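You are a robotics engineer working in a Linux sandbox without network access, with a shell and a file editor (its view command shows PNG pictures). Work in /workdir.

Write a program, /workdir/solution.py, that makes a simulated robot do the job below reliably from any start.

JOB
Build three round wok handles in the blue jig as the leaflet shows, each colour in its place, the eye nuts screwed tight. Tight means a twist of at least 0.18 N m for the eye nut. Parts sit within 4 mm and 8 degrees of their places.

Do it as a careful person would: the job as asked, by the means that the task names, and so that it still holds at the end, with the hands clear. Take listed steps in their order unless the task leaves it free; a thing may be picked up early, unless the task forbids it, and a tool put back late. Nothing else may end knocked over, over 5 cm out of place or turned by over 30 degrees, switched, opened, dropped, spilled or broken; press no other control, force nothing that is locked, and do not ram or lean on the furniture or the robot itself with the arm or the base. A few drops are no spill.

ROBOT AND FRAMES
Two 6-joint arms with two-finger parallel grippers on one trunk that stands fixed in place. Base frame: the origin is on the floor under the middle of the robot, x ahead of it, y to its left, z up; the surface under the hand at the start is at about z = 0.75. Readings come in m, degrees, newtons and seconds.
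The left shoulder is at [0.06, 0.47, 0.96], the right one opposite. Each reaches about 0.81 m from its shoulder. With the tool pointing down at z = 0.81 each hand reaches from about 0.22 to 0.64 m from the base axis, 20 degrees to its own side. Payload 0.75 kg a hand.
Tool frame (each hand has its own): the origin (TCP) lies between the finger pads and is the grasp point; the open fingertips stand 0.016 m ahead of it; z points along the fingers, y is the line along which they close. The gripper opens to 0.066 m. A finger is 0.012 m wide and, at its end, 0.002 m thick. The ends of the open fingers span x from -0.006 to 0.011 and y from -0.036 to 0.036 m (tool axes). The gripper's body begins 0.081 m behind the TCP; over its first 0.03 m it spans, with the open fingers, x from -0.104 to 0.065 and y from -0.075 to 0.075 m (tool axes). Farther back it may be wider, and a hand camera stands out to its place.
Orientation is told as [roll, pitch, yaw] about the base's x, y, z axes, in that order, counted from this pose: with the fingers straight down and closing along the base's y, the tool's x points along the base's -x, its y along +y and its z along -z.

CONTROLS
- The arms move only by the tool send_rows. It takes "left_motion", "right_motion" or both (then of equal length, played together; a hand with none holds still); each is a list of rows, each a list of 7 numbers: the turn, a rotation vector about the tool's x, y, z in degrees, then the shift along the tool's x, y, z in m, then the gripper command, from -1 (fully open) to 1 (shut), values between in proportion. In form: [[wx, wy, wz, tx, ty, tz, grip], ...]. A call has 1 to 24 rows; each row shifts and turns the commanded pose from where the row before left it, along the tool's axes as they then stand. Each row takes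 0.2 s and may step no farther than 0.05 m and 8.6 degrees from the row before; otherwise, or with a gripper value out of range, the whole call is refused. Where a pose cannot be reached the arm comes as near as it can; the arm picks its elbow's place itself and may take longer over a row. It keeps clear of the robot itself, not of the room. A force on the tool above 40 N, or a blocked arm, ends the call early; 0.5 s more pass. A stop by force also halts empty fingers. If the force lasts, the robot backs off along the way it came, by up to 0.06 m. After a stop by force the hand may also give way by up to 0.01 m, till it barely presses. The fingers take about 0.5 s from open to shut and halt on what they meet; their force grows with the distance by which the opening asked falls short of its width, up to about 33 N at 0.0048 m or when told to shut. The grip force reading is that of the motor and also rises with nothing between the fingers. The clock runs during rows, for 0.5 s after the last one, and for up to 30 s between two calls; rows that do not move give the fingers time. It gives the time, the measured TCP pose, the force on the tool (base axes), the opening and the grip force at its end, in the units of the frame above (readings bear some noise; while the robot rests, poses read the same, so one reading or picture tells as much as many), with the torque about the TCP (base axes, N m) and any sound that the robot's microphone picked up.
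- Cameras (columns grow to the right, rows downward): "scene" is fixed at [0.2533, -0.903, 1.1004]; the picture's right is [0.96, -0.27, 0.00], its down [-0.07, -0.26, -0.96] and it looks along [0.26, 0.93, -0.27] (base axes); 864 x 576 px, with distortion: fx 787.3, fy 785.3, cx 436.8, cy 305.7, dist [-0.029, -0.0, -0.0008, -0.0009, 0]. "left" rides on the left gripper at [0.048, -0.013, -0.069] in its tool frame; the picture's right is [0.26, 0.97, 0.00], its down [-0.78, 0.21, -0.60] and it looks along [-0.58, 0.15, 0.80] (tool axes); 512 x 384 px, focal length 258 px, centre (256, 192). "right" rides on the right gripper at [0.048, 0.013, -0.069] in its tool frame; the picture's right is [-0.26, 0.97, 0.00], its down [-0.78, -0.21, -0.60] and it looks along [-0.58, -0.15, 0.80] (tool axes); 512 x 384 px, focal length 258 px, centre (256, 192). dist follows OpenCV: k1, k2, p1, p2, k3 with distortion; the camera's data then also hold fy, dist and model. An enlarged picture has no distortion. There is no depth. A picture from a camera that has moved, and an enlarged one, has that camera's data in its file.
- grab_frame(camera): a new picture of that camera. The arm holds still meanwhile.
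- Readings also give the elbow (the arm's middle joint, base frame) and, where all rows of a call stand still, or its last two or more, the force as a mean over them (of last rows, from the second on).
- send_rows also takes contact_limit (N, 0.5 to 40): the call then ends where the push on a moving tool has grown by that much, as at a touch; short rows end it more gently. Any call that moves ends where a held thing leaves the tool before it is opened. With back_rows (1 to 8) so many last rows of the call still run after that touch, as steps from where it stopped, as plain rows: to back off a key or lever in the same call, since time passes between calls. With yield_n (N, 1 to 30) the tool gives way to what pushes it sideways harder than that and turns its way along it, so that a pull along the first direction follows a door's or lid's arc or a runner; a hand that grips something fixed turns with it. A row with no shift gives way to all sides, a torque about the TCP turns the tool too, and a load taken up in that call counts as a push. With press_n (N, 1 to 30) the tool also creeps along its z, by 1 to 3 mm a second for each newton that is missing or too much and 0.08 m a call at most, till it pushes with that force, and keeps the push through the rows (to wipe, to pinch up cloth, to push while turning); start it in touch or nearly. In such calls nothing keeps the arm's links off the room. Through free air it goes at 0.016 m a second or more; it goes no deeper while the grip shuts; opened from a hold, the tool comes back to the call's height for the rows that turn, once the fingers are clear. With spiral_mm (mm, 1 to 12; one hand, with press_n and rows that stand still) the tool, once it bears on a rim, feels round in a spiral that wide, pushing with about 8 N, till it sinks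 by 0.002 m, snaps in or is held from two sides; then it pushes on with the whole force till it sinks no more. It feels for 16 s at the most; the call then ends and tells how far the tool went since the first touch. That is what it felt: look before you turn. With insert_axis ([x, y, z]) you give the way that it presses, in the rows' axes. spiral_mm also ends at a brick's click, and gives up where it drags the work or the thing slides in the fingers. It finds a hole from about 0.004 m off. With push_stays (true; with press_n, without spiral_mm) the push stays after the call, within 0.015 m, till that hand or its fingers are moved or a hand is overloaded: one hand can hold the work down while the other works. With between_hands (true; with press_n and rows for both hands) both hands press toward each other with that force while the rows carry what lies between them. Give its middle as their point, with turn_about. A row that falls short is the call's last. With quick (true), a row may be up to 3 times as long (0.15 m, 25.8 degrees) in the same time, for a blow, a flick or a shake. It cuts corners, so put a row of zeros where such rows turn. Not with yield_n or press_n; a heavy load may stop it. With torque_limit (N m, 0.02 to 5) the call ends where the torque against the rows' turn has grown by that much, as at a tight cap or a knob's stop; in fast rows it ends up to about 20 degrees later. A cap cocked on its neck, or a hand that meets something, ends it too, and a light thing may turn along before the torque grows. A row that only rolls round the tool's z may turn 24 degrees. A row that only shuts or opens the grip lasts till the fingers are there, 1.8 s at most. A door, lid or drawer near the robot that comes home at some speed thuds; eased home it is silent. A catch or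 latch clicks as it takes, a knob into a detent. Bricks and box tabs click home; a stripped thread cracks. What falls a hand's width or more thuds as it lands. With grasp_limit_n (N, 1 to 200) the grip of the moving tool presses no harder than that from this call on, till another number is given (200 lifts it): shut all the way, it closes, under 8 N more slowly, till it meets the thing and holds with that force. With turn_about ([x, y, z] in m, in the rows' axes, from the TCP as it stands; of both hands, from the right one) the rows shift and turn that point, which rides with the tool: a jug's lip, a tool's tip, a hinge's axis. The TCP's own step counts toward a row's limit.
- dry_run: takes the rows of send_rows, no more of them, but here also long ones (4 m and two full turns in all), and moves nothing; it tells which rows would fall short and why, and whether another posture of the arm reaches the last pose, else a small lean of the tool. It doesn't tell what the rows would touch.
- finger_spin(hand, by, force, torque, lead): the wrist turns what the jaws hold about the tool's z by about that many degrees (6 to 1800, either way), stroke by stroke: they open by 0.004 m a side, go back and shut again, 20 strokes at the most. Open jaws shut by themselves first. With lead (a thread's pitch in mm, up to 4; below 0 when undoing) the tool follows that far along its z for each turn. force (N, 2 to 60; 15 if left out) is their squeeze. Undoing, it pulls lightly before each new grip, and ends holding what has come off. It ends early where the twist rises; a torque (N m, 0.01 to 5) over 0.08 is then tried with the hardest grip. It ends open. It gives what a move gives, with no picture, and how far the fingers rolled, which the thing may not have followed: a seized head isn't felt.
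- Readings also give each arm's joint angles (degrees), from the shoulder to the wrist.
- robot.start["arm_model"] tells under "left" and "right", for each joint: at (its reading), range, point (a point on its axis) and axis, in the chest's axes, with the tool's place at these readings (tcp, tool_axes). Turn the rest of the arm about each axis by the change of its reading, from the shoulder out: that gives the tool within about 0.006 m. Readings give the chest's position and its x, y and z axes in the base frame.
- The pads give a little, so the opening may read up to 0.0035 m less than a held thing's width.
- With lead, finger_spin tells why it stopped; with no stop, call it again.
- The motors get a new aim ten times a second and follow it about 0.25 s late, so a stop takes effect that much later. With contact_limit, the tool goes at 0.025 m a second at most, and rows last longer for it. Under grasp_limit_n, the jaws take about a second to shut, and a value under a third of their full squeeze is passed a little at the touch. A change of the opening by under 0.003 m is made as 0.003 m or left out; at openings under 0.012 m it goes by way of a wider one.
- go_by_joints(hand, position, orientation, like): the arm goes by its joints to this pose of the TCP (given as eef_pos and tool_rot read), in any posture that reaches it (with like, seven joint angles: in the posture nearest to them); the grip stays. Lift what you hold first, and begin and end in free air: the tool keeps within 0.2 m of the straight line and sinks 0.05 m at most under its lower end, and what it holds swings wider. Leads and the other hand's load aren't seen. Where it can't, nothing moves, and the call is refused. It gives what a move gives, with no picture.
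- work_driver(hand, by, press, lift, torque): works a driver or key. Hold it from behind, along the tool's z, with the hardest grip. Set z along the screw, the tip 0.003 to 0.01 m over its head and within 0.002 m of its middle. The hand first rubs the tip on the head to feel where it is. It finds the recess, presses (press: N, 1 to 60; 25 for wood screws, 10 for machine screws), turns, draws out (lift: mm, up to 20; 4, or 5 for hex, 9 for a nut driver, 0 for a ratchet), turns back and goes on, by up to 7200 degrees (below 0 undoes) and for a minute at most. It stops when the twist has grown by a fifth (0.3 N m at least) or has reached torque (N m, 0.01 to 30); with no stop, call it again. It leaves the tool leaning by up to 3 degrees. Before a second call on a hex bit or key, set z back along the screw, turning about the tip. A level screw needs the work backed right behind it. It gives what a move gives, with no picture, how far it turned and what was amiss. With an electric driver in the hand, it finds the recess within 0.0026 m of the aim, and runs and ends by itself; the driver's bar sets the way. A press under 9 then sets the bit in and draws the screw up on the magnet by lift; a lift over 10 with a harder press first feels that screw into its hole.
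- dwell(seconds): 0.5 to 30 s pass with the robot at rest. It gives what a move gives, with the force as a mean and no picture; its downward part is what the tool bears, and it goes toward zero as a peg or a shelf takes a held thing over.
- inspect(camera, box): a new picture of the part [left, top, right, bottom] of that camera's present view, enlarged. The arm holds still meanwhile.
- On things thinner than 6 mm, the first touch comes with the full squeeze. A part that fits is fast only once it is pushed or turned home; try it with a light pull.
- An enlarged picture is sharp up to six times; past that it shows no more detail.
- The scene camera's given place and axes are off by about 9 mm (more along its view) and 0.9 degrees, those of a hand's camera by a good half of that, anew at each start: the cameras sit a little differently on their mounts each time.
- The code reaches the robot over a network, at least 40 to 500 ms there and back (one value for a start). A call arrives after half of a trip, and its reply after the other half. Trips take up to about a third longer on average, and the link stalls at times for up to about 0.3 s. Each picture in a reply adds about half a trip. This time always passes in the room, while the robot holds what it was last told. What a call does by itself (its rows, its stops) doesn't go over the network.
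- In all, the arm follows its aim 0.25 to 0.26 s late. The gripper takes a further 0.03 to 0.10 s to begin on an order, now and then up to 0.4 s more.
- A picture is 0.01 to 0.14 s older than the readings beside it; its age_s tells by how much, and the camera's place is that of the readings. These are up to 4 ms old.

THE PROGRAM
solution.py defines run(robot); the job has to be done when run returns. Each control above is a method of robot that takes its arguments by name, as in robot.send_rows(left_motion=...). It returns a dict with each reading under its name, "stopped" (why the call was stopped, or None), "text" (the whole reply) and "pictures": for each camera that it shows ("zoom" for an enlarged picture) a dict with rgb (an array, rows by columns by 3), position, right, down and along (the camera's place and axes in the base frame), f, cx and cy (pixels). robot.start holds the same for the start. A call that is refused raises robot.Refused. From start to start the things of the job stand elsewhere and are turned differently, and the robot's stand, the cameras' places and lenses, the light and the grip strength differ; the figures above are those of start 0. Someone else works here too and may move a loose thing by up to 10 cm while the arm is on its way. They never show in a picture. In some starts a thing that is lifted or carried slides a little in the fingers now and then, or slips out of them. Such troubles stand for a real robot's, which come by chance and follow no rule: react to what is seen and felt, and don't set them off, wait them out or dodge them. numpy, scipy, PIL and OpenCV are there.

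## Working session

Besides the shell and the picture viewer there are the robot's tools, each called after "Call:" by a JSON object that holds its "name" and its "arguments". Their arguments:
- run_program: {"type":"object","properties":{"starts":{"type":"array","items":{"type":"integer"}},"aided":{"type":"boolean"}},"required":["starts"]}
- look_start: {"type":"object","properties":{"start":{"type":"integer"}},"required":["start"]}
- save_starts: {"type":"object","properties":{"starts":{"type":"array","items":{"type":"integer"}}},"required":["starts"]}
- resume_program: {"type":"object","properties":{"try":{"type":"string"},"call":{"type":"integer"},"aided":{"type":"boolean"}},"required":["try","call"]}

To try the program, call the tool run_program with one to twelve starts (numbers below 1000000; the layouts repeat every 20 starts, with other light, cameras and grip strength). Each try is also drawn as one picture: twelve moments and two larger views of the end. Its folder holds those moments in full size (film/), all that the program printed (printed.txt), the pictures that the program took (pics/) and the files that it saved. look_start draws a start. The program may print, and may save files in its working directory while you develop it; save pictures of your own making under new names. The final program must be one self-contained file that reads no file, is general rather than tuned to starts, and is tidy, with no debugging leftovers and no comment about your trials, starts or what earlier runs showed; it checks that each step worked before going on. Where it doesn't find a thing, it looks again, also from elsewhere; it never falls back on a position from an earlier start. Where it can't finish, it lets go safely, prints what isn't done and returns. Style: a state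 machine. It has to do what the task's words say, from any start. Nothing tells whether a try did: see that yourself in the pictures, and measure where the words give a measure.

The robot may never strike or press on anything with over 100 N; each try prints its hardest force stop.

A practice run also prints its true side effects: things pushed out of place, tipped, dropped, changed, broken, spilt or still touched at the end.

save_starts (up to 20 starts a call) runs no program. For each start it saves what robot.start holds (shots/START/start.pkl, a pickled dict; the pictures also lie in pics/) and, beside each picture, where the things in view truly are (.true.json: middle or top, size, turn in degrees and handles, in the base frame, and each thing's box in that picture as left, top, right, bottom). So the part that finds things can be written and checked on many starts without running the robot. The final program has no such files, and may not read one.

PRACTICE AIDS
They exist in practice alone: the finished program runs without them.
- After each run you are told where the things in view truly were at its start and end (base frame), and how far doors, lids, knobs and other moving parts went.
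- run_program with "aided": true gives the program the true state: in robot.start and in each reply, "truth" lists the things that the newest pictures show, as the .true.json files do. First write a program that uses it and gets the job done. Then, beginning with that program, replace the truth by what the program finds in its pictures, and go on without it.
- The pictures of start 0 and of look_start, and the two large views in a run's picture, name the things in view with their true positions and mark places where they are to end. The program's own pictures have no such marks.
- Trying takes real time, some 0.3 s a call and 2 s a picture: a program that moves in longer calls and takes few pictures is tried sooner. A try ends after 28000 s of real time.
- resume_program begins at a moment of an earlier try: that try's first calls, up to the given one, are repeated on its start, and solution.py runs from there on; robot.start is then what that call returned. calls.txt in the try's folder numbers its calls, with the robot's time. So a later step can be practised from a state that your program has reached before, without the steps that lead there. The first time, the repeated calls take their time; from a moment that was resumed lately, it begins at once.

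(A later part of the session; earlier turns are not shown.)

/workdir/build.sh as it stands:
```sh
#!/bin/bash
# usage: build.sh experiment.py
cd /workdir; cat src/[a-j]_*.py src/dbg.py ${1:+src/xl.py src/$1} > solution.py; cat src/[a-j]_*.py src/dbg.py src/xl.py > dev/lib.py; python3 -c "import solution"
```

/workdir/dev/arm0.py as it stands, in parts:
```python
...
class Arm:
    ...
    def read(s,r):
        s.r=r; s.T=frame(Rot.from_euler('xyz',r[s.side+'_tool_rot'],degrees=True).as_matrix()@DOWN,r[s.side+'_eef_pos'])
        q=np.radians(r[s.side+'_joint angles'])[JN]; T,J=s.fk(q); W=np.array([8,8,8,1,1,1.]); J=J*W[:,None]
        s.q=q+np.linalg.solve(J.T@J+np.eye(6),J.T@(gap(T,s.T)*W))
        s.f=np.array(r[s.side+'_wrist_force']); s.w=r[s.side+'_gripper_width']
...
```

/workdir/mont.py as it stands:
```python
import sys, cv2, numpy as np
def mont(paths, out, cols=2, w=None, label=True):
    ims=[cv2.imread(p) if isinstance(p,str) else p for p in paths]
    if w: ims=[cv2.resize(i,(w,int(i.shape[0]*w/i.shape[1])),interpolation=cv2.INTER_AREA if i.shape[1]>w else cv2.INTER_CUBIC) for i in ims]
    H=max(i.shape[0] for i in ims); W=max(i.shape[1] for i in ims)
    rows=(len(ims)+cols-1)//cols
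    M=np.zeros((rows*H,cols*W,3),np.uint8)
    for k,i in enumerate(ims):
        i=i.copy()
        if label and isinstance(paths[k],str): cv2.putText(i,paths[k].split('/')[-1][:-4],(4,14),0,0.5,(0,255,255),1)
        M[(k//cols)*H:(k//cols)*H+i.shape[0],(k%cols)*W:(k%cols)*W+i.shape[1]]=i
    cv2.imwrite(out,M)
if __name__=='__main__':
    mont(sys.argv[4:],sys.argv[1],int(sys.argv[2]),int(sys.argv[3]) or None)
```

```bash
cd /workdir/runs/029_start75 && cat printed.txt | tail -5; ls pics | grep png | tail -62 | tr '\n' ' '; echo; awk '$4!="send_rows"{printf "%s:%s ",$1,$2}' calls.txt | tr ' ' '\n' | tail -62 | tr '\n' ' '; cat pics/$(ls pics | grep json | tail -1)
```

```text
The green grip end is at place 1.
The chrome eye nut at place 3 is tight.
Trouble: the chrome eye nut does not get tight
The chrome eye nut at place 1 is tight.
Not done: eye nut at place 2.
554_zoom.png 556_zoom.png 562_zoom.png 566_zoom.png 575_zoom.png 578_zoom.png 581_zoom.png 590_zoom.png 593_zoom.png 604_zoom.png 607_zoom.png 609_zoom.png 615_zoom.png 620_zoom.png 628_zoom.png 632_zoom.png 634_zoom.png 637_zoom.png 638_zoom.png 644_zoom.png 649_zoom.png 656_zoom.png 659_zoom.png 661_zoom.png 667_zoom.png 676_zoom.png 681_zoom.png 687_zoom.png 694_zoom.png 699_zoom.png 705_zoom.png 710_zoom.png 715_zoom.png 721_zoom.png 726_zoom.png 731_zoom.png 737_zoom.png 743_zoom.png 751_zoom.png 755_zoom.png 761_zoom.png 765_zoom.png 767_zoom.png 772_zoom.png 782_zoom.png 802_zoom.png 809_zoom.png 818_zoom.png 839_zoom.png 860_zoom.png 879_zoom.png 891_zoom.png 893_zoom.png 895_zoom.png 902_zoom.png 917_zoom.png 937_zoom.png 945_zoom.png 955_zoom.png 961_zoom.png 968_zoom.png 987_zoom.png 
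680:1525.3 686:1533.8 694:1551.5 698:1564.0 704:1573.5 708:1581.9 710:1587.0 715:1597.4 724:1613.3 744:1639.5 751:1652.4 760:1669.7 780:1695.0 801:1720.9 820:1742.8 832:1765.7 834:1770.2 836:1774.3 842:1788.5 857:1810.7 877:1837.3 885:1851.8 895:1869.6 900:1879.1 907:1892.3 926:1914.4 941:1934.3 954:1952.9 974:1983.0 995:2013.5 1017:2042.8 1032:2065.4 1052:2093.1 1072:2118.4 1094:2144.7 1114:2168.0 1134:2194.4 1154:2222.1 1172:2248.2 1193:2281.8 1198:2296.2 1206:2309.2 1210:2318.8 1219:2340.2 1224:2348.2 1227:2355.8 1230:2361.9 1236:2374.1 1245:2393.8 1250:2404.2 1255:2415.0 1261:2427.1 1266:2436.9 1272:2447.9 1277:2458.2 1283:2469.9 1290:2484.2 1295:2493.3 1301:2505.0 1306:2514.0 1311:2520.9 1324:2543.0 {"position": [0.4513, -0.0885, 0.9846], "right": [-0.6857, 0.7152, 0.1352], "down": [0.4104, 0.2265, 0.8833], "along": [0.6012, 0.6612, -0.4488], "f": 516.8, "cx": 269.6, "cy": 344.6, "age_s": 0.027}
```

```bash
cd /workdir/runs/029_start75 && awk '$4!="send_rows"' calls.txt | wc -l; ls pics/*.png | wc -l; awk '$4!="send_rows"{printf "%s ",$1}' calls.txt | cut -c1-300; echo; ls pics | grep png | head -40 | tr '\n' ' '; echo;  awk '$4!="send_rows"{printf "%s ",$1}' calls.txt | tr ' ' '\n' | sed -n '150,226p' | tr '\n' ' '
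```

```text
220
223
5 6 8 9 12 13 15 16 19 21 23 25 27 29 31 33 35 38 40 42 44 46 48 50 52 54 56 58 60 62 64 65 67 70 71 73 75 79 85 92 98 108 114 118 121 124 136 140 147 151 154 157 163 166 169 178 183 189 193 196 199 208 211 214 222 225 231 234 236 238 244 246 248 256 260 268 272 281 287 290 293 299 304 313 316 319 3

000_left.png 000_right.png 000_scene.png 006_left.png 007_zoom.png 010_left.png 011_zoom.png 015_right.png 016_zoom.png 018_right.png 019_zoom.png 023_left.png 026_left.png 028_left.png 031_left.png 033_left.png 036_left.png 038_left.png 041_left.png 043_left.png 047_right.png 050_right.png 052_right.png 055_right.png 057_right.png 060_right.png 062_right.png 065_right.png 067_right.png 070_right.png 072_right.png 075_right.png 077_right.png 080_right.png 081_right.png 083_right.png 087_left.png 088_left.png 091_left.png 093_left.png 
632 638 643 649 654 659 665 670 675 680 686 694 698 704 708 710 715 724 744 751 760 780 801 820 832 834 836 842 857 877 885 895 900 907 926 941 954 974 995 1017 1032 1052 1072 1094 1114 1134 1154 1172 1193 1198 1206 1210 1219 1224 1227 1230 1236 1245 1250 1255 1261 1266 1272 1277 1283 1290 1295 1301 1306 1311 1324 
```

```bash
cd /workdir/runs/029_start75 && paste <(awk '$4!="send_rows"{print $1}' calls.txt) <(ls pics | grep png | sort -n | tail -n +4) > /tmp/map.txt; tail -48 /tmp/map.txt | tr '\t\n' ': '; cd /workdir; python3 mont.py v/a.png 6 260 $(tail -48 /tmp/map.txt | head -30 | awk '{print "runs/029_start75/pics/"$2}')
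```

```text
820:879_zoom.png 832:891_zoom.png 834:893_zoom.png 836:895_zoom.png 842:902_zoom.png 857:917_zoom.png 877:937_zoom.png 885:945_zoom.png 895:955_zoom.png 900:961_zoom.png 907:968_zoom.png 926:987_zoom.png 941:1002_zoom.png 954:1015_zoom.png 974:1036_zoom.png 995:1057_zoom.png 1017:1079_zoom.png 1032:1094_zoom.png 1052:1115_zoom.png 1072:1135_zoom.png 1094:1157_zoom.png 1114:1177_zoom.png 1134:1198_zoom.png 1154:1218_zoom.png 1172:1236_zoom.png 1193:1257_zoom.png 1198:1262_zoom.png 1206:1271_zoom.png 1210:1275_zoom.png 1219:1284_zoom.png 1224:1289_zoom.png 1227:1292_zoom.png 1230:1295_zoom.png 1236:1301_zoom.png 1245:1310_zoom.png 1250:1315_zoom.png 1255:1320_zoom.png 1261:1327_zoom.png 1266:1332_zoom.png 1272:1338_zoom.png 1277:1343_zoom.png 1283:1349_zoom.png 1290:1356_zoom.png 1295:1361_zoom.png 1301:1367_zoom.png 1306:1372_zoom.png 1311:1377_zoom.png 1324:1390_zoom.png 
```

View /workdir/v/a.png

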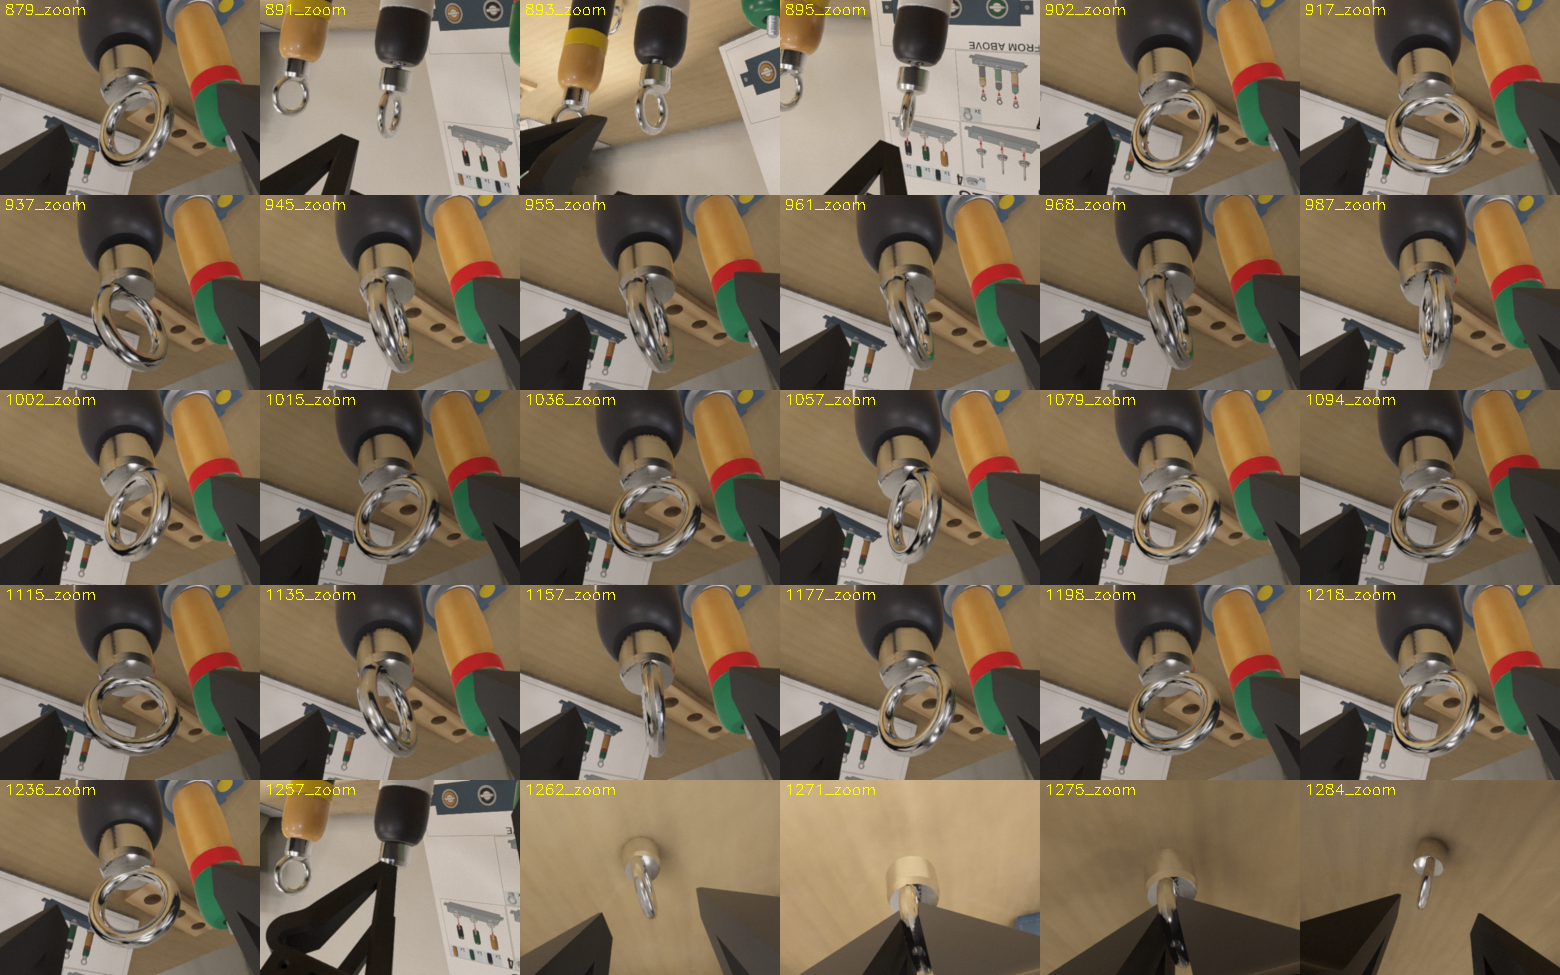

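```bash
cd /workdir && ./build.sh x9.py && cat src/x9.py && sed -n 1,58p src/xl.py | cut -c1-220
```

```text
def run2(robot):
    b = Builder(robot); drive(b, b.study_fingers); say('end', b.arms[0].reply['clock'], time.process_time())
import json, glob, traceback
def truth(st):
    T = {}
    for f in glob.glob(f'/workdir/shots/{st%20}/pics/*.true.json'):
        for t in json.load(open(f))['things']: T[t['name'], tuple(t['centre'])] = t
    return list(T.values())
def tr(robot, name, near):
    ts = [t for t in getattr(robot, 'last_truth', []) if name in t['name']]
    ts = sorted(ts, key=lambda t: level_distance(t['centre'], near))
    return [(t['centre'], t['yaw'], t['tilt'], t['foot_top_z']) for t in ts[:1]]
def plain(o):
    if isinstance(o, Spy): return ('@robot',)
    if isinstance(o, View): return None
    if isinstance(o, Kind): return ('@kind', o.name)
    if isinstance(o, Move): return ('@move', [plain(x) for x in o])
    if isinstance(o, Grip): return ('@grip', list(o))
    if isinstance(o, Post): return ('@post', [plain(x) for x in o])
    if isinstance(o, (Arm, Part)): return ('@ref', id(o))
    if isinstance(o, list): return [plain(x) for x in o]
    if isinstance(o, dict): return {k: plain(v) for k, v in o.items() if k not in ('pictures', 'truth')}
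    return o
STATES = {}
def snapshot(b, name):
    objs = b.arms + b.parts
    import copy
    STATES[NCALL[0]] = copy.deepcopy(dict(state=name, b=plain(b.__dict__), objs={id(o): (type(o).__name__, plain(o.__dict__)) for o in objs}))
    pickle.dump(STATES, open('states.pkl', 'wb'))
def restore(robot, run, call):
    S = pickle.load(open(glob.glob(f'/workdir/runs/{run}*')[0] + '/states.pkl', 'rb'))[call]; NCALL[0] = call
    objs = {i: object.__new__(globals()[t]) for i, (t, d) in S['objs'].items()}
    def live(o):
        if isinstance(o, tuple) and o and isinstance(o[0], str) and o[0][0] == '@':
            return robot if o[0] == '@robot' else next(k for k in LEAFLET if k.name == o[1]) if o[0] == '@kind' else (Move(*map(live, o[1])) if len(o[1]) == 6 else NO_MOVE) if o[0] == '@move' else Post(*map(live, o[1])) 
        if isinstance(o, list): return [live(x) for x in o]
        if isinstance(o, dict): return {k: live(v) for k, v in o.items()}
        return o
    for i, (t, d) in S['objs'].items(): objs[i].__dict__.update(live(d))
    b = object.__new__(Builder); b.__dict__.update(begun=True, searches=0, twisted=False); b.__dict__.update(live(S['b']))
    return b, getattr(b, S['state'], None)
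def drive(b, state, until=None):
    while state is not None:
        snapshot(b, state.__name__); m = b.move
        if state.__name__ == until: break
        if state.__name__ not in ('screw', 'wind_back', 'grasp', 'align', 'insert', 'verify', 'plan', 'carry'):
            tool = m.part.pose @ m.grip.pose if state.__name__ == 'approach' else None
            say(state.__name__, *((m.arm.side, m.part, 'to', m.place, 'lean %.0f az %.0f cost %.1f' % (np.arccos(-tool[2, 2]) / DEG, jaw_heading(tool) / DEG, m.cost), m.part.foot, 't', max(a.reply['clock'] for a in b.arm
        state = b.step(state)
        if b.robot.dumped < NCALL[0] - 150: dump(b.robot); b.robot.dumped = NCALL[0]
def run(robot):
    robot = Spy(robot)
    try: run2(robot)
    except Exception: say(traceback.format_exc())
    finally: dump(robot)
def from_truth2(robot, st):
    b = Builder(robot); b.jig, poses, b.fixtures, b.order, cal = pickle.load(open(f'/workdir/dev/stock{st}.pkl', 'rb')); b.begun = True
    for p, T in zip(b.parts, poses): p.pose = T
    for a, (o, m) in zip(b.arms, cal): a.offsets, a.mount = o, m
    return b
```

Call:
{"name": "run_program", "arguments": {"starts": [75,73], "aided": true}}

```text
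start 75: the program ran to its end; ended at 2616 s after 1347 calls; force stops 1, the hardest at 40 N; side effects: none; picture: runs/030_start75/film.png
truly, at the start (base frame, m): socket rod middle [0.623, 0.285, 0.834], turned -90.0 degrees; flame guard middle [0.532, 0.33, 0.756], turned -58.0 degrees; beech long grip middle [0.704, -0.266, 0.781], turned -55.0 degrees; red grip band middle [0.419, 0.168, 0.756], turned -80.0 degrees; green grip end middle [0.507, -0.371, 0.765], turned -100.0 degrees; socket rod middle [0.623, 0.225, 0.834], turned -90.0 degrees; flame guard middle [0.55, 0.259, 0.756], turned -103.0 degrees; green long grip middle [0.598, -0.371, 0.781], turned -108.0 degrees; white grip band middle [0.347, 0.268, 0.756], turned -78.0 degrees; black grip end middle [0.465, -0.294, 0.765], turned -65.0 degrees; socket rod middle [0.623, 0.165, 0.834], turned -90.0 degrees; flame guard middle [0.62, 0.084, 0.756], turned -103.0 degrees; black long grip middle [0.569, -0.12, 0.781], turned -89.0 degrees; yellow grip band middle [0.491, 0.243, 0.756], turned -97.0 degrees; beech grip end middle [0.538, -0.232, 0.765], turned -56.0 degrees; eye nut middle [0.329, -0.168, 0.77], turned -83.0 degrees
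truly, at the end (base frame, m): socket rod middle [0.498, -0.115, 0.836], turned -94.0 degrees; flame guard middle [0.497, -0.115, 0.797], turned 179.0 degrees; beech long grip middle [0.498, 0.055, 0.834], turned -52.0 degrees; red grip band middle [0.498, 0.055, 0.871], turned -84.0 degrees; green grip end middle [0.498, 0.055, 0.892], turned -30.0 degrees; socket rod middle [0.498, -0.03, 0.836], turned -94.0 degrees; flame guard middle [0.498, -0.03, 0.797], turned -83.0 degrees; green long grip middle [0.498, -0.03, 0.834], turned -87.0 degrees; white grip band middle [0.498, -0.03, 0.871], turned 177.0 degrees; black grip end middle [0.498, -0.03, 0.892], turned -89.0 degrees; socket rod middle [0.498, 0.055, 0.836], turned -92.0 degrees; flame guard middle [0.498, 0.055, 0.797], turned -124.0 degrees; black long grip middle [0.497, -0.115, 0.834], turned -109.0 degrees; yellow grip band middle [0.497, -0.115, 0.871], turned 163.0 degrees; beech grip end middle [0.497, -0.115, 0.892], turned -84.0 degrees; eye nut middle [0.498, -0.03, 0.927], turned 166.0 degrees
The steel socket rod is at place 2.
The steel socket rod is at place 3.
The steel socket rod is at place 2.
The steel socket rod is at place 1.
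The steel flame guard is at place 3.
The steel flame guard is at place 2.
The steel flame guard is at place 1.
The black long grip is at place 3.
The green long grip is at place 2.
The beech long grip is at place 1.
The yellow grip band is at place 3.
The white grip band is at place 2.
The red grip band is at place 1.
The beech grip end is at place 3.
The black grip end is at place 2.
The green grip end is at place 1.
The chrome eye nut at place 3 is tight.
The chrome eye nut at place 2 is tight.
Trouble: the chrome eye nut does not get tight
Not done: eye nut at place 1.

start 73: the program ran to its end; ended at 1990 s after 915 calls; force stops 0; side effects: none; picture: runs/030_start73/film.png
truly, at the start (base frame, m): socket rod middle [0.623, 0.285, 0.834], turned -90.0 degrees; flame guard middle [0.515, 0.336, 0.756], turned -80.0 degrees; beech long grip middle [0.592, -0.264, 0.781], turned -70.0 degrees; red grip band middle [0.356, 0.119, 0.756], turned -90.0 degrees; green grip end middle [0.593, -0.361, 0.765], turned -81.0 degrees; socket rod middle [0.623, 0.225, 0.834], turned -90.0 degrees; flame guard middle [0.532, 0.23, 0.756], turned -75.0 degrees; green long grip middle [0.691, -0.333, 0.781], turned -116.0 degrees; white grip band middle [0.385, 0.177, 0.756], turned -104.0 degrees; black grip end middle [0.611, -0.206, 0.765], turned -56.0 degrees; socket rod middle [0.623, 0.165, 0.834], turned -90.0 degrees; flame guard middle [0.584, 0.099, 0.756], turned -90.0 degrees; black long grip middle [0.58, -0.129, 0.781], turned -92.0 degrees; yellow grip band middle [0.456, 0.164, 0.756], turned -60.0 degrees; beech grip end middle [0.53, -0.247, 0.765], turned -70.0 degrees; eye nut middle [0.408, -0.21, 0.77], turned -59.0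 degrees
truly, at the end (base frame, m): socket rod middle [0.498, -0.115, 0.836], turned -93.0 degrees; flame guard middle [0.497, -0.03, 0.797], turned -82.0 degrees; beech long grip middle [0.499, 0.055, 0.834], turned -22.0 degrees; red grip band middle [0.499, 0.055, 0.871], turned -83.0 degrees; green grip end middle [0.499, 0.055, 0.892], turned -11.0 degrees; socket rod middle [0.498, -0.03, 0.836], turned -93.0 degrees; flame guard middle [0.498, -0.115, 0.797], turned -156.0 degrees; green long grip middle [0.498, -0.03, 0.834], turned -88.0 degrees; white grip band middle [0.498, -0.03, 0.871], turned -88.0 degrees; black grip end middle [0.498, -0.03, 0.892], turned -57.0 degrees; socket rod middle [0.498, 0.055, 0.836], turned -93.0 degrees; flame guard middle [0.498, 0.055, 0.797], turned -140.0 degrees; black long grip middle [0.498, -0.115, 0.834], turned -84.0 degrees; yellow grip band middle [0.498, -0.115, 0.871], turned -113.0 degrees; beech grip end middle [0.498, -0.115, 0.892], turned -47.0 degrees; eye nut middle [0.498, 0.055, 0.927], turned -68.0 degrees
The steel socket rod is at place 2.
The steel socket rod is at place 3.
The steel socket rod is at place 2.
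The steel socket rod is at place 1.
The steel flame guard is at place 3.
The steel flame guard is at place 2.
The steel flame guard is at place 1.
The black long grip is at place 3.
The green long grip is at place 2.
The beech long grip is at place 1.
The yellow grip band is at place 3.
The white grip band is at place 2.
The red grip band is at place 1.
The beech grip end is at place 3.
The black grip end is at place 2.
The green grip end is at place 1.
The chrome eye nut at place 3 is tight.
The chrome eye nut at place 2 is tight.
The chrome eye nut at place 1 is tight.
The three handles are built.
```

```bash
cd /workdir/runs/030_start75 && grep -n -E 'calib|mount' out.txt | cut -c1-220; n=$(grep -n 'start_thread' out.txt | head -1 | cut -d: -f1); tail -n +$n out.txt | grep -v -E 'miss|in hand|    step' | cut -c1-130 | head -150
```

```text
2:[9]   mount [ 0.88 -1.61 -5.76] [-0.1   0.21  0.19] [0.94 0.88 0.94 0.93]
3:[16]   mount [ 0.82 -0.19 10.42] [0.01 0.14 0.04] [0.85 0.91 0.87 0.91]
5:[75]   calib [7, 11] [ 0.62 15.6  -0.04] [ 2.86  0.33  0.02 -0.17  0.37 -2.79  0.11 -0.56  0.64 -1.13  0.73 -0.02 -3.37] rms 0.4998281066047445
6:[75]   calib [9, 11] [ 1.28 14.75 -0.07] [ 2.87  0.26  0.03  0.06  0.41 -3.23  0.04 -0.65  0.64 -1.12  0.72 -0.02 -3.43] rms 0.45404408232453586
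300:[657] STOP send_rows stopped in row 3 (right hand): the torque grew by the amount asked; the commanded pose is now the measured one
348:[762] STOP send_rows stopped in row 6 (right hand): the torque grew by the amount asked; the commanded pose is now the measured one
[588] start_thread
[592]   stroke 0 180 0.00 0.0053 [-0.01  1.23 -1.54]
[597]   wound back: lag -2 phase -3 0.60 [-0.7  -0.86 -0.61]
[599]   stroke 1 180 0.10 0.0053 [ 0.7  -2.45 -0.8 ]
[602]   wound back: lag 2 phase -8 0.61 [-0.04 -0.71 -0.64]
[604]   stroke 2 179 -0.00 0.0053 [-0.07 -2.05  0.44]
[607]   wound back: lag -0 phase -6 0.62 [-0.04 -0.47 -0.68]
[609]   stroke 3 179 0.01 0.0049 [-0.38 -1.22  1.69]
[614]   wound back: lag -2 phase -4 0.63 [-0.03 -0.83 -0.7 ]
[616]   stroke 4 180 0.06 0.0049 [ 0.41  0.18 -0.11]
[619]   wound back: lag 1 phase -6 0.57 [ 0.04 -0.5  -0.67]
[621]   stroke 5 179 0.03 0.0049 [-0.02 -0.05  0.43]
[624]   wound back: lag 0 phase -6 0.59 [-0.44 -0.92 -0.36]
[626]   stroke 6 179 0.03 0.0054 [ 0.51 -1.46  0.11]
[629]   wound back: lag 1 phase -8 0.56 [-0.26 -0.88 -0.46]
[631]   stroke 7 179 0.01 0.0051 [-0.32 -0.5   1.42]
[635]   wound back: lag -2 phase -3 0.63 [-0.2  -0.73 -0.58]
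[637]   stroke 8 179 0.05 0.0049 [-0.33 -0.23 -0.46]
[640]   wound back: lag 0 phase -6 0.59 [-0.2  -0.73 -0.7 ]
[642]   stroke 9 179 0.14 0.0048 [-1.01 -0.62 -0.27]
[645]   wound back: lag -0 phase -6 0.58 [-0.26 -0.59 -0.36]
[647]   stroke 10 179 0.07 0.0051 [ 0.44 -0.54  0.97]
[650]   wound back: lag -5 phase -2 0.58 [-0.27 -1.01 -1.05]
[652]   stroke 11 179 0.15 0.0054 [-0.69 -0.56  1.32]
[655]   wound back: lag 1 phase -7 0.54 [-0.32 -0.38 -1.1 ]
[657] STOP send_rows stopped in row 3 (right hand): the torque grew by the amount asked; the commanded pose is now the measured on
[657]   stroke 12 38 0.05 0.0051 [ 0.63 -0.36  2.65]
[660]   wound back: lag 0 phase 30 0.60 [-0.43 -0.87 -1.15]
[660] face_ring
[660]   face: lean 16 askew -3 stretch 0.549
[662] tighten
[664] leave_nut
[667] verify_nut
[669]   on tip: aside -0.4 sunk 8.6 0.60 0.75
[669] approach right chrome eye nut to 1 lean 28 az 93 cost 4.5 [ 0.33 -0.17  0.75] t 1509.0
[673]   standing [1.34 0.69 0.   3.08] 0.54 [([0.329, -0.168, 0.77], -83.0, 0, [0.75, 0.79])]
[678]   grip off [ 1.09  0.16 -0.49] 0.0024
[682] post_watcher
[685]   measure [ 0.4  -0.51] bias [-1.47 -1.82] tilt [-2.41 -1.26] [-1.02  0.1 ] spin [-0.14  0.24] sup [0.39 0.76 0.6  0.53] det
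[690]   entered False -5.3 [([0.501, -0.029, 0.933], -121.0, 1, [0.912, 0.954])]
[691]   on tip: aside -0.9 sunk 3.7 0.54 0.63
[691] start_thread
[695]   stroke 0 179 0.13 0.0049 [ 0.61 -2.76  0.15]
[700]   wound back: lag -1 phase -5 0.55 [-0.11 -1.21 -1.32]
[702]   stroke 1 180 0.11 0.0053 [-0.56 -0.19  1.69]
[707]   wound back: lag 0 phase -5 0.55 [-0.63 -1.52 -1.03]
[709]   stroke 2 180 0.08 0.0049 [ 0.19 -1.01 -0.02]
[712]   wound back: lag -1 phase -5 0.53 [-0.18 -1.21 -1.09]
[714]   stroke 3 179 0.03 0.0053 [-0.6  -1.79  0.42]
[717]   wound back: lag -0 phase -6 0.56 [-0.3  -1.26 -1.06]
[719]   stroke 4 179 0.11 0.0053 [-0.04 -1.92  1.91]
[723]   wound back: lag 0 phase -5 0.56 [-0.26 -1.46 -1.03]
[725]   stroke 5 179 0.07 0.0049 [-0.82 -0.47  2.78]
[729]   wound back: lag -0 phase -4 0.57 [-0.29 -1.39 -0.8 ]
[731]   stroke 6 180 0.10 0.0049 [ 0.47  0.16 -1.17]
[734]   wound back: lag -3 phase -2 0.54 [-0.34 -1.39 -0.71]
[736]   stroke 7 179 0.09 0.0032 [ 0.51 -1.38 -2.31]
[739]   wound back: lag -3 phase -3 0.56 [-0.63 -1.32 -0.47]
[741]   stroke 8 179 0.04 0.0051 [ 0.49 -1.09 -0.11]
[744]   wound back: lag -1 phase -6 0.55 [-0.16 -1.22 -1.33]
[746]   stroke 9 179 0.13 0.0054 [0.11 0.09 0.89]
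[749]   wound back: lag 1 phase -7 0.52 [-0.01 -1.41 -1.26]
[751]   stroke 10 179 0.07 0.0053 [ 0.43 -0.9   0.66]
[754]   wound back: lag 0 phase -6 0.52 [-0.25 -1.2  -1.42]
[756]   stroke 11 180 0.06 0.0037 [ 0.82 -1.76  1.28]
[760]   wound back: lag -1 phase -3 0.54 [-0.61 -1.81 -1.5 ]
[762] STOP send_rows stopped in row 6 (right hand): the torque grew by the amount asked; the commanded pose is now the measured on
[762]   stroke 12 92 0.08 0.0073 [ 3.8  -2.08 -0.97]
[768]   wound back: lag 19 phase 66 0.53 [ 0.15 -1.17 -1.97]
[768] face_ring
[768]   face: lean 36 askew 2 stretch 0.575
[771] tighten
[775] leave_nut
[778] verify_nut
[780]   on tip: aside -0.2 sunk 9.8 0.44 0.90
[780] approach right chrome eye nut to None lean 24 az 90 cost 15.1 [ 0.6  -0.23  0.75] t 1726.5
[785]   standing [ 1.54 -2.6   0.    2.57] 0.55 [([0.498, -0.03, 0.927], 166.0, 0, [0.907, 0.947])]
[789]   grip off [0.04 1.8  0.66] 0.0024
[794] set_down
[800] approach left chrome eye nut to 0 lean 28 az -90 cost 3.1 [ 0.31 -0.01  0.75] t 1771.1
[804]   standing [-3.29 -1.46  0.    2.17] 0.49 [([0.498, -0.03, 0.927], 166.0, 0, [0.907, 0.947])]
[810]   grip off [-0.62  0.09 -0.43] 0.002
[814] post_watcher
[818]   measure [ 0.16 -1.72] bias [-1.92 -0.63] tilt [-0.35  0.62] [ 1.06 -0.42] spin [-0.12 -0.14] sup [0.58 0.72 0.53 0.65] det
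[826]   entered False -5.5 [([0.498, -0.03, 0.927], 166.0, 0, [0.907, 0.947])]
[827]   on tip: aside 0.9 sunk 3.8 0.66 0.67
[827] start_thread
[831]   stroke 0 179 0.06 0.0048 [-4.19 -0.32 -3.23]
[837]   wound back: lag 2 phase -7 0.53 [-0.52 -0.75 -1.56]
[839]   stroke 1 179 0.03 0.0053 [-2.02 -0.56 -0.63]
[842]   wound back: lag 0 phase -6 0.54 [-1.3  -0.53 -1.1 ]
[844]   stroke 2 180 0.04 0.0054 [-1.74  0.29  1.65]
[847]   wound back: lag 2 phase -8 0.58 [-1.44 -0.5  -1.04]
[849]   stroke 3 179 0.12 0.0051 [-2.42  0.58  0.79]
[853]   wound back: lag 1 phase -5 0.61 [-0.95 -0.34 -1.33]
[855] STOP send_rows stopped in row 5 (left hand): the held thing left the tool; the commanded pose is now the measured one
[855]   stroke 4 81 -0.08 0.0041 [-3.53 -2.37  2.43]
[862]   wound back: lag -2 phase 76 0.58 [ 0.13 -1.05 -1.72]
[862] face_ring
[862]   face: lean 36 askew 1 stretch 0.583
[865] tighten
[879] STOP send_rows stopped in row 5 (left hand): the arm was blocked (hand on something outside); the commanded pose is now the 
[881]   wound back: lag 35 phase 76 0.54 [ 0.98 -0.84 -1.89]
[881] face_ring
[881]   face: lean 36 askew 2 stretch 0.583
[883] tighten
[900]   wound back: lag 6 phase 110 0.56 [-0.01 -0.77 -0.73]
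[900] face_ring
[900]   face: lean 36 askew -13 stretch 0.582
[904] tighten
[921]   wound back: lag 3 phase -30 0.54 [ 0.22 -1.02 -0.32]
[921] face_ring
[921]   face: lean 36 askew -4 stretch 0.548
[924] tighten
[935]   wound back: lag -4 phase -11 0.57 [ 0.59 -0.97 -0.38]
[935] face_ring
[935]   face: lean 28 askew -3 stretch 0.549
[939] tighten
[956]   wound back: lag 4 phase 21 0.56 [-0.03 -1.38  0.4 ]
[956] face_ring
[956]   face: lean 28 askew -5 stretch 0.549
[959] tighten
[977]   wound back: lag 3 phase 57 0.54 [ 0.65 -1.45  0.46]
[977] face_ring
[977]   face: lean 36 askew -2 stretch 0.564
[980] tighten
[996]   wound back: lag 5 phase 88 0.55 [ 0.14 -1.53  0.7 ]
[996] face_ring
[996]   face: lean 36 askew 6 stretch 0.582
[1000] tighten
[1003] leave_nut
[1006] verify_nut
[1008]   on tip: aside 0.0 sunk 7.0 0.57 0.60
[1010]   on tip: aside 0.0 sunk 7.2 0.53 0.60
[1012]   on tip: aside -0.2 sunk 7.2 0.57 0.62
[1012] return_to_nut
[1018]   wound back: lag 83 phase 92 0.53 [ 0.62 -1.39  0.72]
[1018] face_ring
[1018]   face: lean 36 askew 8 stretch 0.582
[1020] tighten
[1023] leave_nut
[1026] verify_nut
[1028]   on tip: aside 0.7 sunk 6.8 0.55 0.63
[1030]   on tip: aside 0.5 sunk 7.0 0.52 0.62
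[1032]   on tip: aside 0.4 sunk 7.1 0.61 0.63
[1032] return_to_nut
[1038]   wound back: lag 84 phase 92 0.55 [ 0.28 -1.12  0.59]
[1038] face_ring
[1038]   face: lean 36 askew 8 stretch 0.582
[1041] tighten
```

```bash
cd /workdir/runs/030_start75 && awk -F'[][]' '$2>=855 && $2<=1100' out.txt | grep -v -E 'face_ring|tighten' | cut -c1-100 | awk '/ step /{printf "%s/%s/%s ",$3,$4,$5; next}{print}' | cut -c1-330 | head -70; echo; awk -F'[][]' '$2>=865 && $2<=935' out.txt | grep step | head -40;  grep -h 'left the tool' /workdir/runs/02[3-8]*/out.txt | wc -l
```

```text
[855] STOP send_rows stopped in row 5 (left hand): the held thing left the tool; the commanded pose 
[855]   stroke 4 81 -0.08 0.0041 [-3.53 -2.37  2.43]
[862]   wound back: lag -2 phase 76 0.58 [ 0.13 -1.05 -1.72]
[862]   face: lean 36 askew 1 stretch 0.583
-108/0.16/0.0024 -111/0.21/0.0024 -114/0.16/0.0026 -117/0.22/0.0026 -121/0.33/0.0027 -124/0.30/0.0029 -128/0.35/0.0031 -131/0.32/0.0032 -135/0.32/0.0032 -139/0.30/0.0036 -143/0.28/0.0037 -147/0.29/0.0037 [879] STOP send_rows stopped in row 5 (left hand): the arm was blocked (hand on something outside); 
[881]   wound back: lag 35 phase 76 0.54 [ 0.98 -0.84 -1.89]
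[881]   face: lean 36 askew 2 stretch 0.583
-108/0.14/0.0037 -111/0.26/0.0037 -115/0.28/0.0041 -118/0.24/0.0044 -121/0.30/0.0048 -125/0.29/0.0049 -128/0.35/0.0053 -132/0.40/0.0058 -135/0.37/0.006 -139/0.39/0.0063 -143/0.37/0.0066 -147/0.37/0.0068 [900]   wound back: lag 6 phase 110 0.56 [-0.01 -0.77 -0.73]
[900]   face: lean 36 askew -13 stretch 0.582
32/-0.03/0.0048 29/-0.07/0.0043 26/-0.00/0.0041 23/0.06/0.0037 19/0.02/0.0037 16/0.12/0.0034 13/0.09/0.0037 10/0.20/0.0039 7/0.28/0.0041 4/0.36/0.0044 0/0.35/0.0048 -3/0.39/0.0051 [921]   wound back: lag 3 phase -30 0.54 [ 0.22 -1.02 -0.32]
[921]   face: lean 36 askew -4 stretch 0.548
-1/0.06/0.0041 -4/0.08/0.0041 -7/0.20/0.0041 -10/0.24/0.0043 -13/0.39/0.0046 -16/0.46/0.0049 [935]   wound back: lag -4 phase -11 0.57 [ 0.59 -0.97 -0.38]
[935]   face: lean 28 askew -3 stretch 0.549
-20/0.02/0.0037 -24/0.11/0.0037 -28/0.03/0.0037 -31/0.18/0.0039 -34/0.16/0.0041 -38/0.36/0.0043 -41/0.24/0.0044 -45/0.32/0.0048 -49/0.40/0.0051 -53/0.42/0.0054 -56/0.42/0.0058 -60/0.38/0.006 [956]   wound back: lag 4 phase 21 0.56 [-0.03 -1.38  0.4 ]
[956]   face: lean 28 askew -5 stretch 0.549
-57/-0.03/0.0032 -61/-0.02/0.0032 -64/0.03/0.0032 -67/0.18/0.0032 -71/0.14/0.0034 -75/0.23/0.0036 -78/0.20/0.0039 -82/0.22/0.0043 -85/0.28/0.0044 -89/0.27/0.0048 -93/0.28/0.0051 -96/0.31/0.0053 [977]   wound back: lag 3 phase 57 0.54 [ 0.65 -1.45  0.46]
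[977]   face: lean 36 askew -2 stretch 0.564
-93/0.06/0.0037 -96/0.07/0.0037 -100/0.14/0.0039 -102/0.24/0.0041 -105/0.34/0.0044 -109/0.33/0.0048 -112/0.31/0.0051 -116/0.33/0.0054 -119/0.31/0.006 -123/0.37/0.0063 -127/0.43/0.0066 [996]   wound back: lag 5 phase 88 0.55 [ 0.14 -1.53  0.7 ]
[996]   face: lean 36 askew 6 stretch 0.582
-114/0.39/0.0049 -118/0.42/0.0054 -121/0.47/0.006 [1003] leave_nut
[1006] verify_nut
[1008]   on tip: aside 0.0 sunk 7.0 0.57 0.60
[1010]   on tip: aside 0.0 sunk 7.2 0.53 0.60
[1012]   on tip: aside -0.2 sunk 7.2 0.57 0.62
[1012] return_to_nut
[1018]   wound back: lag 83 phase 92 0.53 [ 0.62 -1.39  0.72]
[1018]   face: lean 36 askew 8 stretch 0.582
-117/0.29/0.0037 -120/0.42/0.0041 -124/0.43/0.0044 [1023] leave_nut
[1026] verify_nut
[1028]   on tip: aside 0.7 sunk 6.8 0.55 0.63
[1030]   on tip: aside 0.5 sunk 7.0 0.52 0.62
[1032]   on tip: aside 0.4 sunk 7.1 0.61 0.63
[1032] return_to_nut
[1038]   wound back: lag 84 phase 92 0.55 [ 0.28 -1.12  0.59]
[1038]   face: lean 36 askew 8 stretch 0.582
-117/0.30/0.0024 -120/0.28/0.0026 -124/0.29/0.0027 -127/0.29/0.0027 -131/0.26/0.0031 -134/0.33/0.0032 -138/0.28/0.0032 -142/0.28/0.0034 -146/0.28/0.0036 -150/0.30/0.0036 -154/0.29/0.0037 -158/0.24/0.0037 [1055] STOP send_rows stopped in row 5 (left hand): the arm was blocked (hand on something outside);
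[1061]   wound back: lag -59 phase 3 0.54 [ 0.08 -0.9   1.24]
[1061]   face: lean 28 askew -5 stretch 0.543
-38/0.01/0.0037 -41/0.13/0.0037 -44/0.14/0.0037 -48/0.09/0.0037 -51/0.09/0.0039 -55/0.16/0.0041 -58/0.28/0.0044 -62/0.30/0.0046 -66/0.24/0.0049 -69/0.43/0.0051 [1081]   wound back: lag 6 phase 27 0.48 [-0.1  -0.94  0.93]
[1081]   face: lean 32 askew -7 stretch 0.546
-66/-0.03/0.0037 -69/0.13/0.0037 -72/0.16/0.0037 -76/0.07/0.0037 -79/0.18/0.0039 -82/0.33/0.0041 -85/0.40/0.0044 -89/0.33/0.0049 -92/0.32/0.0053 -96/0.26/0.0054 -100/0.28/0.0058 -103/0.29/0.0061 [1100]   wound back: lag 2 phase 66 0.49 [ 1.22 -1.61 -0.22]
[1100]   face: lean 36 askew 1 stretch 0.564

[866]     step -108 0.16 0.0024 [-0.18  0.53 -0.33]
[867]     step -111 0.21 0.0024 [-0.16  0.37 -0.2 ]
[868]     step -114 0.16 0.0026 [-0.19  0.38 -0.27]
[869]     step -117 0.22 0.0026 [-0.45 -0.02 -0.13]
[870]     step -121 0.33 0.0027 [-1.69 -0.4   0.76]
[871]     step -124 0.30 0.0029 [-1.66 -0.91  0.71]
[872]     step -128 0.35 0.0031 [-2.86 -1.36 -0.3 ]
[873]     step -131 0.32 0.0032 [-2.33 -1.46 -0.42]
[874]     step -135 0.32 0.0032 [-2.87 -1.42 -0.35]
[875]     step -139 0.30 0.0036 [-2.86 -1.7  -0.27]
[876]     step -143 0.28 0.0037 [-2.92 -1.78 -0.53]
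[877]     step -147 0.29 0.0037 [-2.65 -1.21 -0.15]
[884]     step -108 0.14 0.0037 [-0.97 -0.43  1.21]
[885]     step -111 0.26 0.0037 [-1.23 -0.85  1.17]
[886]     step -115 0.28 0.0041 [-1.45 -0.77  1.22]
[887]     step -118 0.24 0.0044 [-1.64 -0.63  1.71]
[888]     step -121 0.30 0.0048 [-1.56 -0.72  1.83]
[889]     step -125 0.29 0.0049 [-2.1  -0.52  1.69]
[890]     step -128 0.35 0.0053 [-2.07 -0.94  1.58]
[891]     step -132 0.40 0.0058 [-2.3  -1.32  1.27]
[892]     step -135 0.37 0.006 [-2.6  -2.26  0.91]
[893]     step -139 0.39 0.0063 [-3.33 -1.95  1.07]
[894]     step -143 0.37 0.0066 [-3.28 -1.92  1.25]
[895]     step -147 0.37 0.0068 [-3.05 -1.87  1.2 ]
[905]     step 32 -0.03 0.0048 [-1.09  0.49  0.9 ]
[906]     step 29 -0.07 0.0043 [-1.25  0.2   0.82]
[907]     step 26 -0.00 0.0041 [-1.61 -0.3   0.54]
[908]     step 23 0.06 0.0037 [-1.61 -0.43  0.44]
[909]     step 19 0.02 0.0037 [-1.5 -0.4  0.4]
[910]     step 16 0.12 0.0034 [-1.69 -0.43  0.34]
[911]     step 13 0.09 0.0037 [-1.47 -0.89  0.79]
[912]     step 10 0.20 0.0039 [-1.08 -1.23  1.71]
[913]     step 7 0.28 0.0041 [-1.04 -1.18  1.67]
[914]     step 4 0.36 0.0044 [-1.02 -1.29  1.77]
[915]     step 0 0.35 0.0048 [-0.98 -2.03  3.03]
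[916]     step -3 0.39 0.0051 [-0.82 -2.1   3.14]
[925]     step -1 0.06 0.0041 [ 0.21  0.73 -1.25]
[926]     step -4 0.08 0.0041 [ 0.04 -0.63 -1.07]
[927]     step -7 0.20 0.0041 [-0.36 -1.2  -0.94]
[928]     step -10 0.24 0.0043 [-1.61 -2.39 -1.27]
38
```

```bash
cd /workdir/runs && for d in 027_* 030_start73; do echo -n "${d#*start}: "; python3 - $d <<'E'
import sys,re
L=open(sys.argv[1]+'/out.txt').read().split('\n'); o=[]; last=None; ent=None
for l in L:
    t=l.split()
    if 'stroke' in t[1:2]: last='s%s:%s/%s'%(t[2],t[3],t[4])
    elif 'wound' in l: wb='lag%s ph%s'%(t[4],t[6])
    elif 'face:' in l: o.append('| %s %s L%s a%s'%(last,wb,t[3],t[5])); last=''
    elif 'step' in t[1:2]: o.append(t[3])
    elif 'verify_nut' in l: v=1
    elif 'on tip' in l and float(t[6])>5: o.append('d'+t[6])
print(' '.join(o)[:420])
E
done; grep -h 'left the tool' 02[3-8]*/out.txt -A1 | grep -c stroke
```

```text
52: | s12:39/0.06 lag-1 ph34 L4 a-1 0.35 0.56 d9.1 | s12:56/0.14 lag16 ph34 L12 a-2 0.43 d9.6 | s12:57/0.06 lag19 ph28 L28 a-6 0.24 0.39 0.49 d9.5
53: | s12:116/0.29 lag13 ph98 L4 a4 0.30 0.52 d9.4 | s12:61/0.07 lag12 ph38 L36 a-7 0.25 0.42 d9.9 | s12:67/-0.06 lag30 ph27 L32 a-7 0.05 0.29 0.32 0.34 0.53 |  lag2 ph39 L36 a-6 0.23 0.37 0.59 d9.4
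54: | s12:43/0.04 lag3 ph33 L16 a-3 0.37 0.59 d9.4 | s11:130/-0.03 lag2 ph131 L32 a-13 -0.05 -0.15 0.01 0.06 0.03 0.02 0.14 0.20 0.19 0.19 0.25 0.24 |  lag2 ph-11 L32 a-3 0.08 0.12 0.22 0.14 0.23 0.19 0.30 0.21 0.40 0.27 0.41 0.29 |  lag11 ph14 L28 a-4 -0.04 0.21 0.21 0.25 0.36 0.38 0.48 |  lag3 ph29 L32 a-6 0.32 0.30 0.37 0.48 d9.7 | s12:64/0.12 lag18 ph37 L28 a-2 0.20 0.48 d9.3
55: | s12:60/0.00 lag29 ph23 L16 a-3 0.08 0.43 d9.6 | s12:179/0.06 lag-31 ph23 L32 a-5 0.01 0.25 0.24 0.35 0.33 0.47 |  lag3 ph35 L32 a-3 0.29 0.37 0.39 0.51 d9.6 | s12:180/0.04 lag-27 ph20 L28 a-5 0.04 0.16 0.23 0.33 0.48 |  lag1 ph31 L32 a-5 0.22 0.29 0.43 d9.8
56: | s12:38/0.00 lag-3 ph33 L16 a-3 0.46 d8.8 | s12:179/0.03 lag-40 ph31 L32 a-5 0.13 0.45 d9.4 | s12:52/0.42 lag3 ph38 L28 a-6 0.32 0.66 d9.9
57: | s12:62/0.17 lag16 ph40 L16 a-4 0.28 0.61 d10.1 | s12:56/0.07 lag11 ph34 L32 a-4 0.38 0.61 d9.8 | s12:63/-0.03 lag21 ph32 L28 a-4 0.24 0.57 d9.6
58: | s12:33/0.13 lag-4 ph31 L16 a-3 0.19 0.51 d9.4 | s10:167/-0.02 lag75 ph89 L36 a12 0.27 0.30 0.27 0.39 0.39 0.40 0.37 0.48 |  lag3 ph102 L32 a-19 0.02 0.16 0.07 0.11 0.06 0.11 0.13 0.17 0.17 0.23 0.16 0.15 | s13:179/0.05 lag3 ph-8 L32 a-6 -0.02 0.10 0.12 0.34 0.30 0.30 0.36 0.39 0.39 0.58 |  lag-3 ph22 L32 a-5 0.30 0.38 0.65 d9.7 | s12:43/-0.04 lag5 ph27 L24 a-2 0.18 0.55 d9.0
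59: | s12:64/0.20 lag18 ph37 L12 a-1 0.24 0.58 d9.7 | s12:50/0.09 lag5 ph32 L32 a-4 0.55 d9.4 | s12:44/0.03 lag5 ph27 L24 a-2 0.08 0.47 d9.4
60: | s12:53/0.30 lag21 ph25 L16 a-2 0.15 0.31 0.39 0.43 d8.7 | s12:179/-0.03 lag-32 ph24 L32 a-4 -0.02 0.15 0.36 0.42 d9.7 | s12:180/-0.03 lag-28 ph21 L24 a-5 0.13 0.31 0.32 0.47 d9.5
61: | s12:68/0.28 lag17 ph45 L16 a-3 0.34 0.65 d9.0 | s12:180/0.06 lag-43 ph35 L32 a-3 0.03 0.11 0.37 0.44 d9.9 | s12:180/0.07 lag-29 ph23 L24 a-4 0.11 0.35 0.41 0.52 d9.0
70: 
71: | s12:45/0.28 lag15 ph24 L16 a-3 0.02 0.04 0.32 0.46 d9.6 | s12:54/-0.02 lag1 ph44 L32 a-4 0.48 d9.9 | s12:56/-0.03 lag16 ph29 L28 a-5 0.17 0.29 0.48 d9.8
73: | s12:124/0.20 lag27 ph94 L8 a4 0.11 0.28 0.56 d10.1 | s11:179/0.23 lag-0 ph-6 L28 a-4 0.12 0.25 0.26 0.15 0.28 0.32 0.27 0.43 |  lag-2 ph19 L28 a-6 0.28 0.18 0.32 0.39 0.47 |  lag0 ph32 L32 a-5 0.28 0.37 0.49 d9.8 | s12:48/-0.07 lag7 ph29 L28 a-5 0.21 0.34 0.45 d9.5
21
```

```bash
cd /workdir/runs/029_start73 && paste <(awk '$4!="send_rows"{print $1}' calls.txt) <(ls pics | grep png | sort -n | tail -n +4) > /tmp/map.txt; sed -n '40,75p' /tmp/map.txt | tr '\t\n' ': '; cd /workdir; python3 mont.py v/a.png 6 260 $(sed -n '43,66p' /tmp/map.txt | awk '{print "runs/029_start73/pics/"$2}'); grep -m14 -E 'approach|measure|entered' runs/030_start73/out.txt | cut -c1-200
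```

```text
88:109_zoom.png 91:113_zoom.png 100:123_zoom.png 106:130_zoom.png 109:133_zoom.png 118:144_left.png 124:151_zoom.png 132:160_zoom.png 135:163_zoom.png 138:166_zoom.png 143:172_zoom.png 144:173_zoom.png 147:176_zoom.png 148:177_zoom.png 150:180_zoom.png 153:183_zoom.png 154:184_zoom.png 157:187_zoom.png 160:191_zoom.png 161:192_zoom.png 163:194_zoom.png 166:197_zoom.png 171:203_zoom.png 181:214_right.png 188:221_zoom.png 191:225_zoom.png 194:228_zoom.png 197:231_zoom.png 200:234_zoom.png 201:235_zoom.png 203:238_zoom.png 208:243_zoom.png 209:244_zoom.png 211:246_zoom.png 219:255_zoom.png 223:259_left.png [77] approach left steel flame guard to None lean 30 az -6 cost 2.4 [0.59 0.09 0.75] t 151.5
[93] approach right black long grip to None lean 22 az 33 cost 0.0 [ 0.58 -0.14  0.75] t 208.0
[113] approach left steel socket rod to 1 lean 38 az -49 cost 9.8 [0.63 0.27 0.75] t 254.1
[133]   measure [-1.18 -2.36] bias [-0.37  0.26] tilt [0.33 0.05] [ 0.45 -0.32] spin [-1.63 -2.53] sup [0.73 0.9  0.75 0.94] det 1.00
[139]   entered True -12.5 [([0.497, -0.029, 0.844], -90.0, 0, [0.764, 0.924])]
[143] approach right steel socket rod to 2 lean 26 az 45 cost 0.0 [ 0.5  -0.04  0.76] t 334.4
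[162]   measure [1.15 1.54] bias [0.47 1.81] tilt [-1.16 -0.97] [-0.88 -0.79] spin [0.22 2.37] sup [0.65 0.9  0.71 0.86] det -0.96
[166]   entered True -9.5 [([0.5, -0.113, 0.849], -91.0, 2, [0.769, 0.929])]
[170] approach left steel socket rod to 1 lean 38 az -39 cost 1.6 [0.63 0.21 0.75] t 397.5
[190]   measure [-0.81 -1.96] bias [-1.15  0.28] tilt [0.33 0.75] [0.44 0.38] spin [0.23 1.64] sup [0.65 0.83 0.75 0.97] det 0.85
[194]   entered True -10.4 [([0.498, -0.03, 0.847], -90.0, 1, [0.767, 0.927])]
[198] approach left steel socket rod to 0 lean 30 az -29 cost 0.7 [0.63 0.16 0.75] t 459.4
[216]   measure [-1.11  0.22] bias [-0.96  0.37] tilt [-0.47  0.74] [-0.09  0.5 ] spin [-2.24 -1.81] sup [0.72 0.96 0.68 0.86] det -0.86
[220]   entered True -15.8 [([0.499, 0.053, 0.841], -90.0, 2, [0.761, 0.921])]
```

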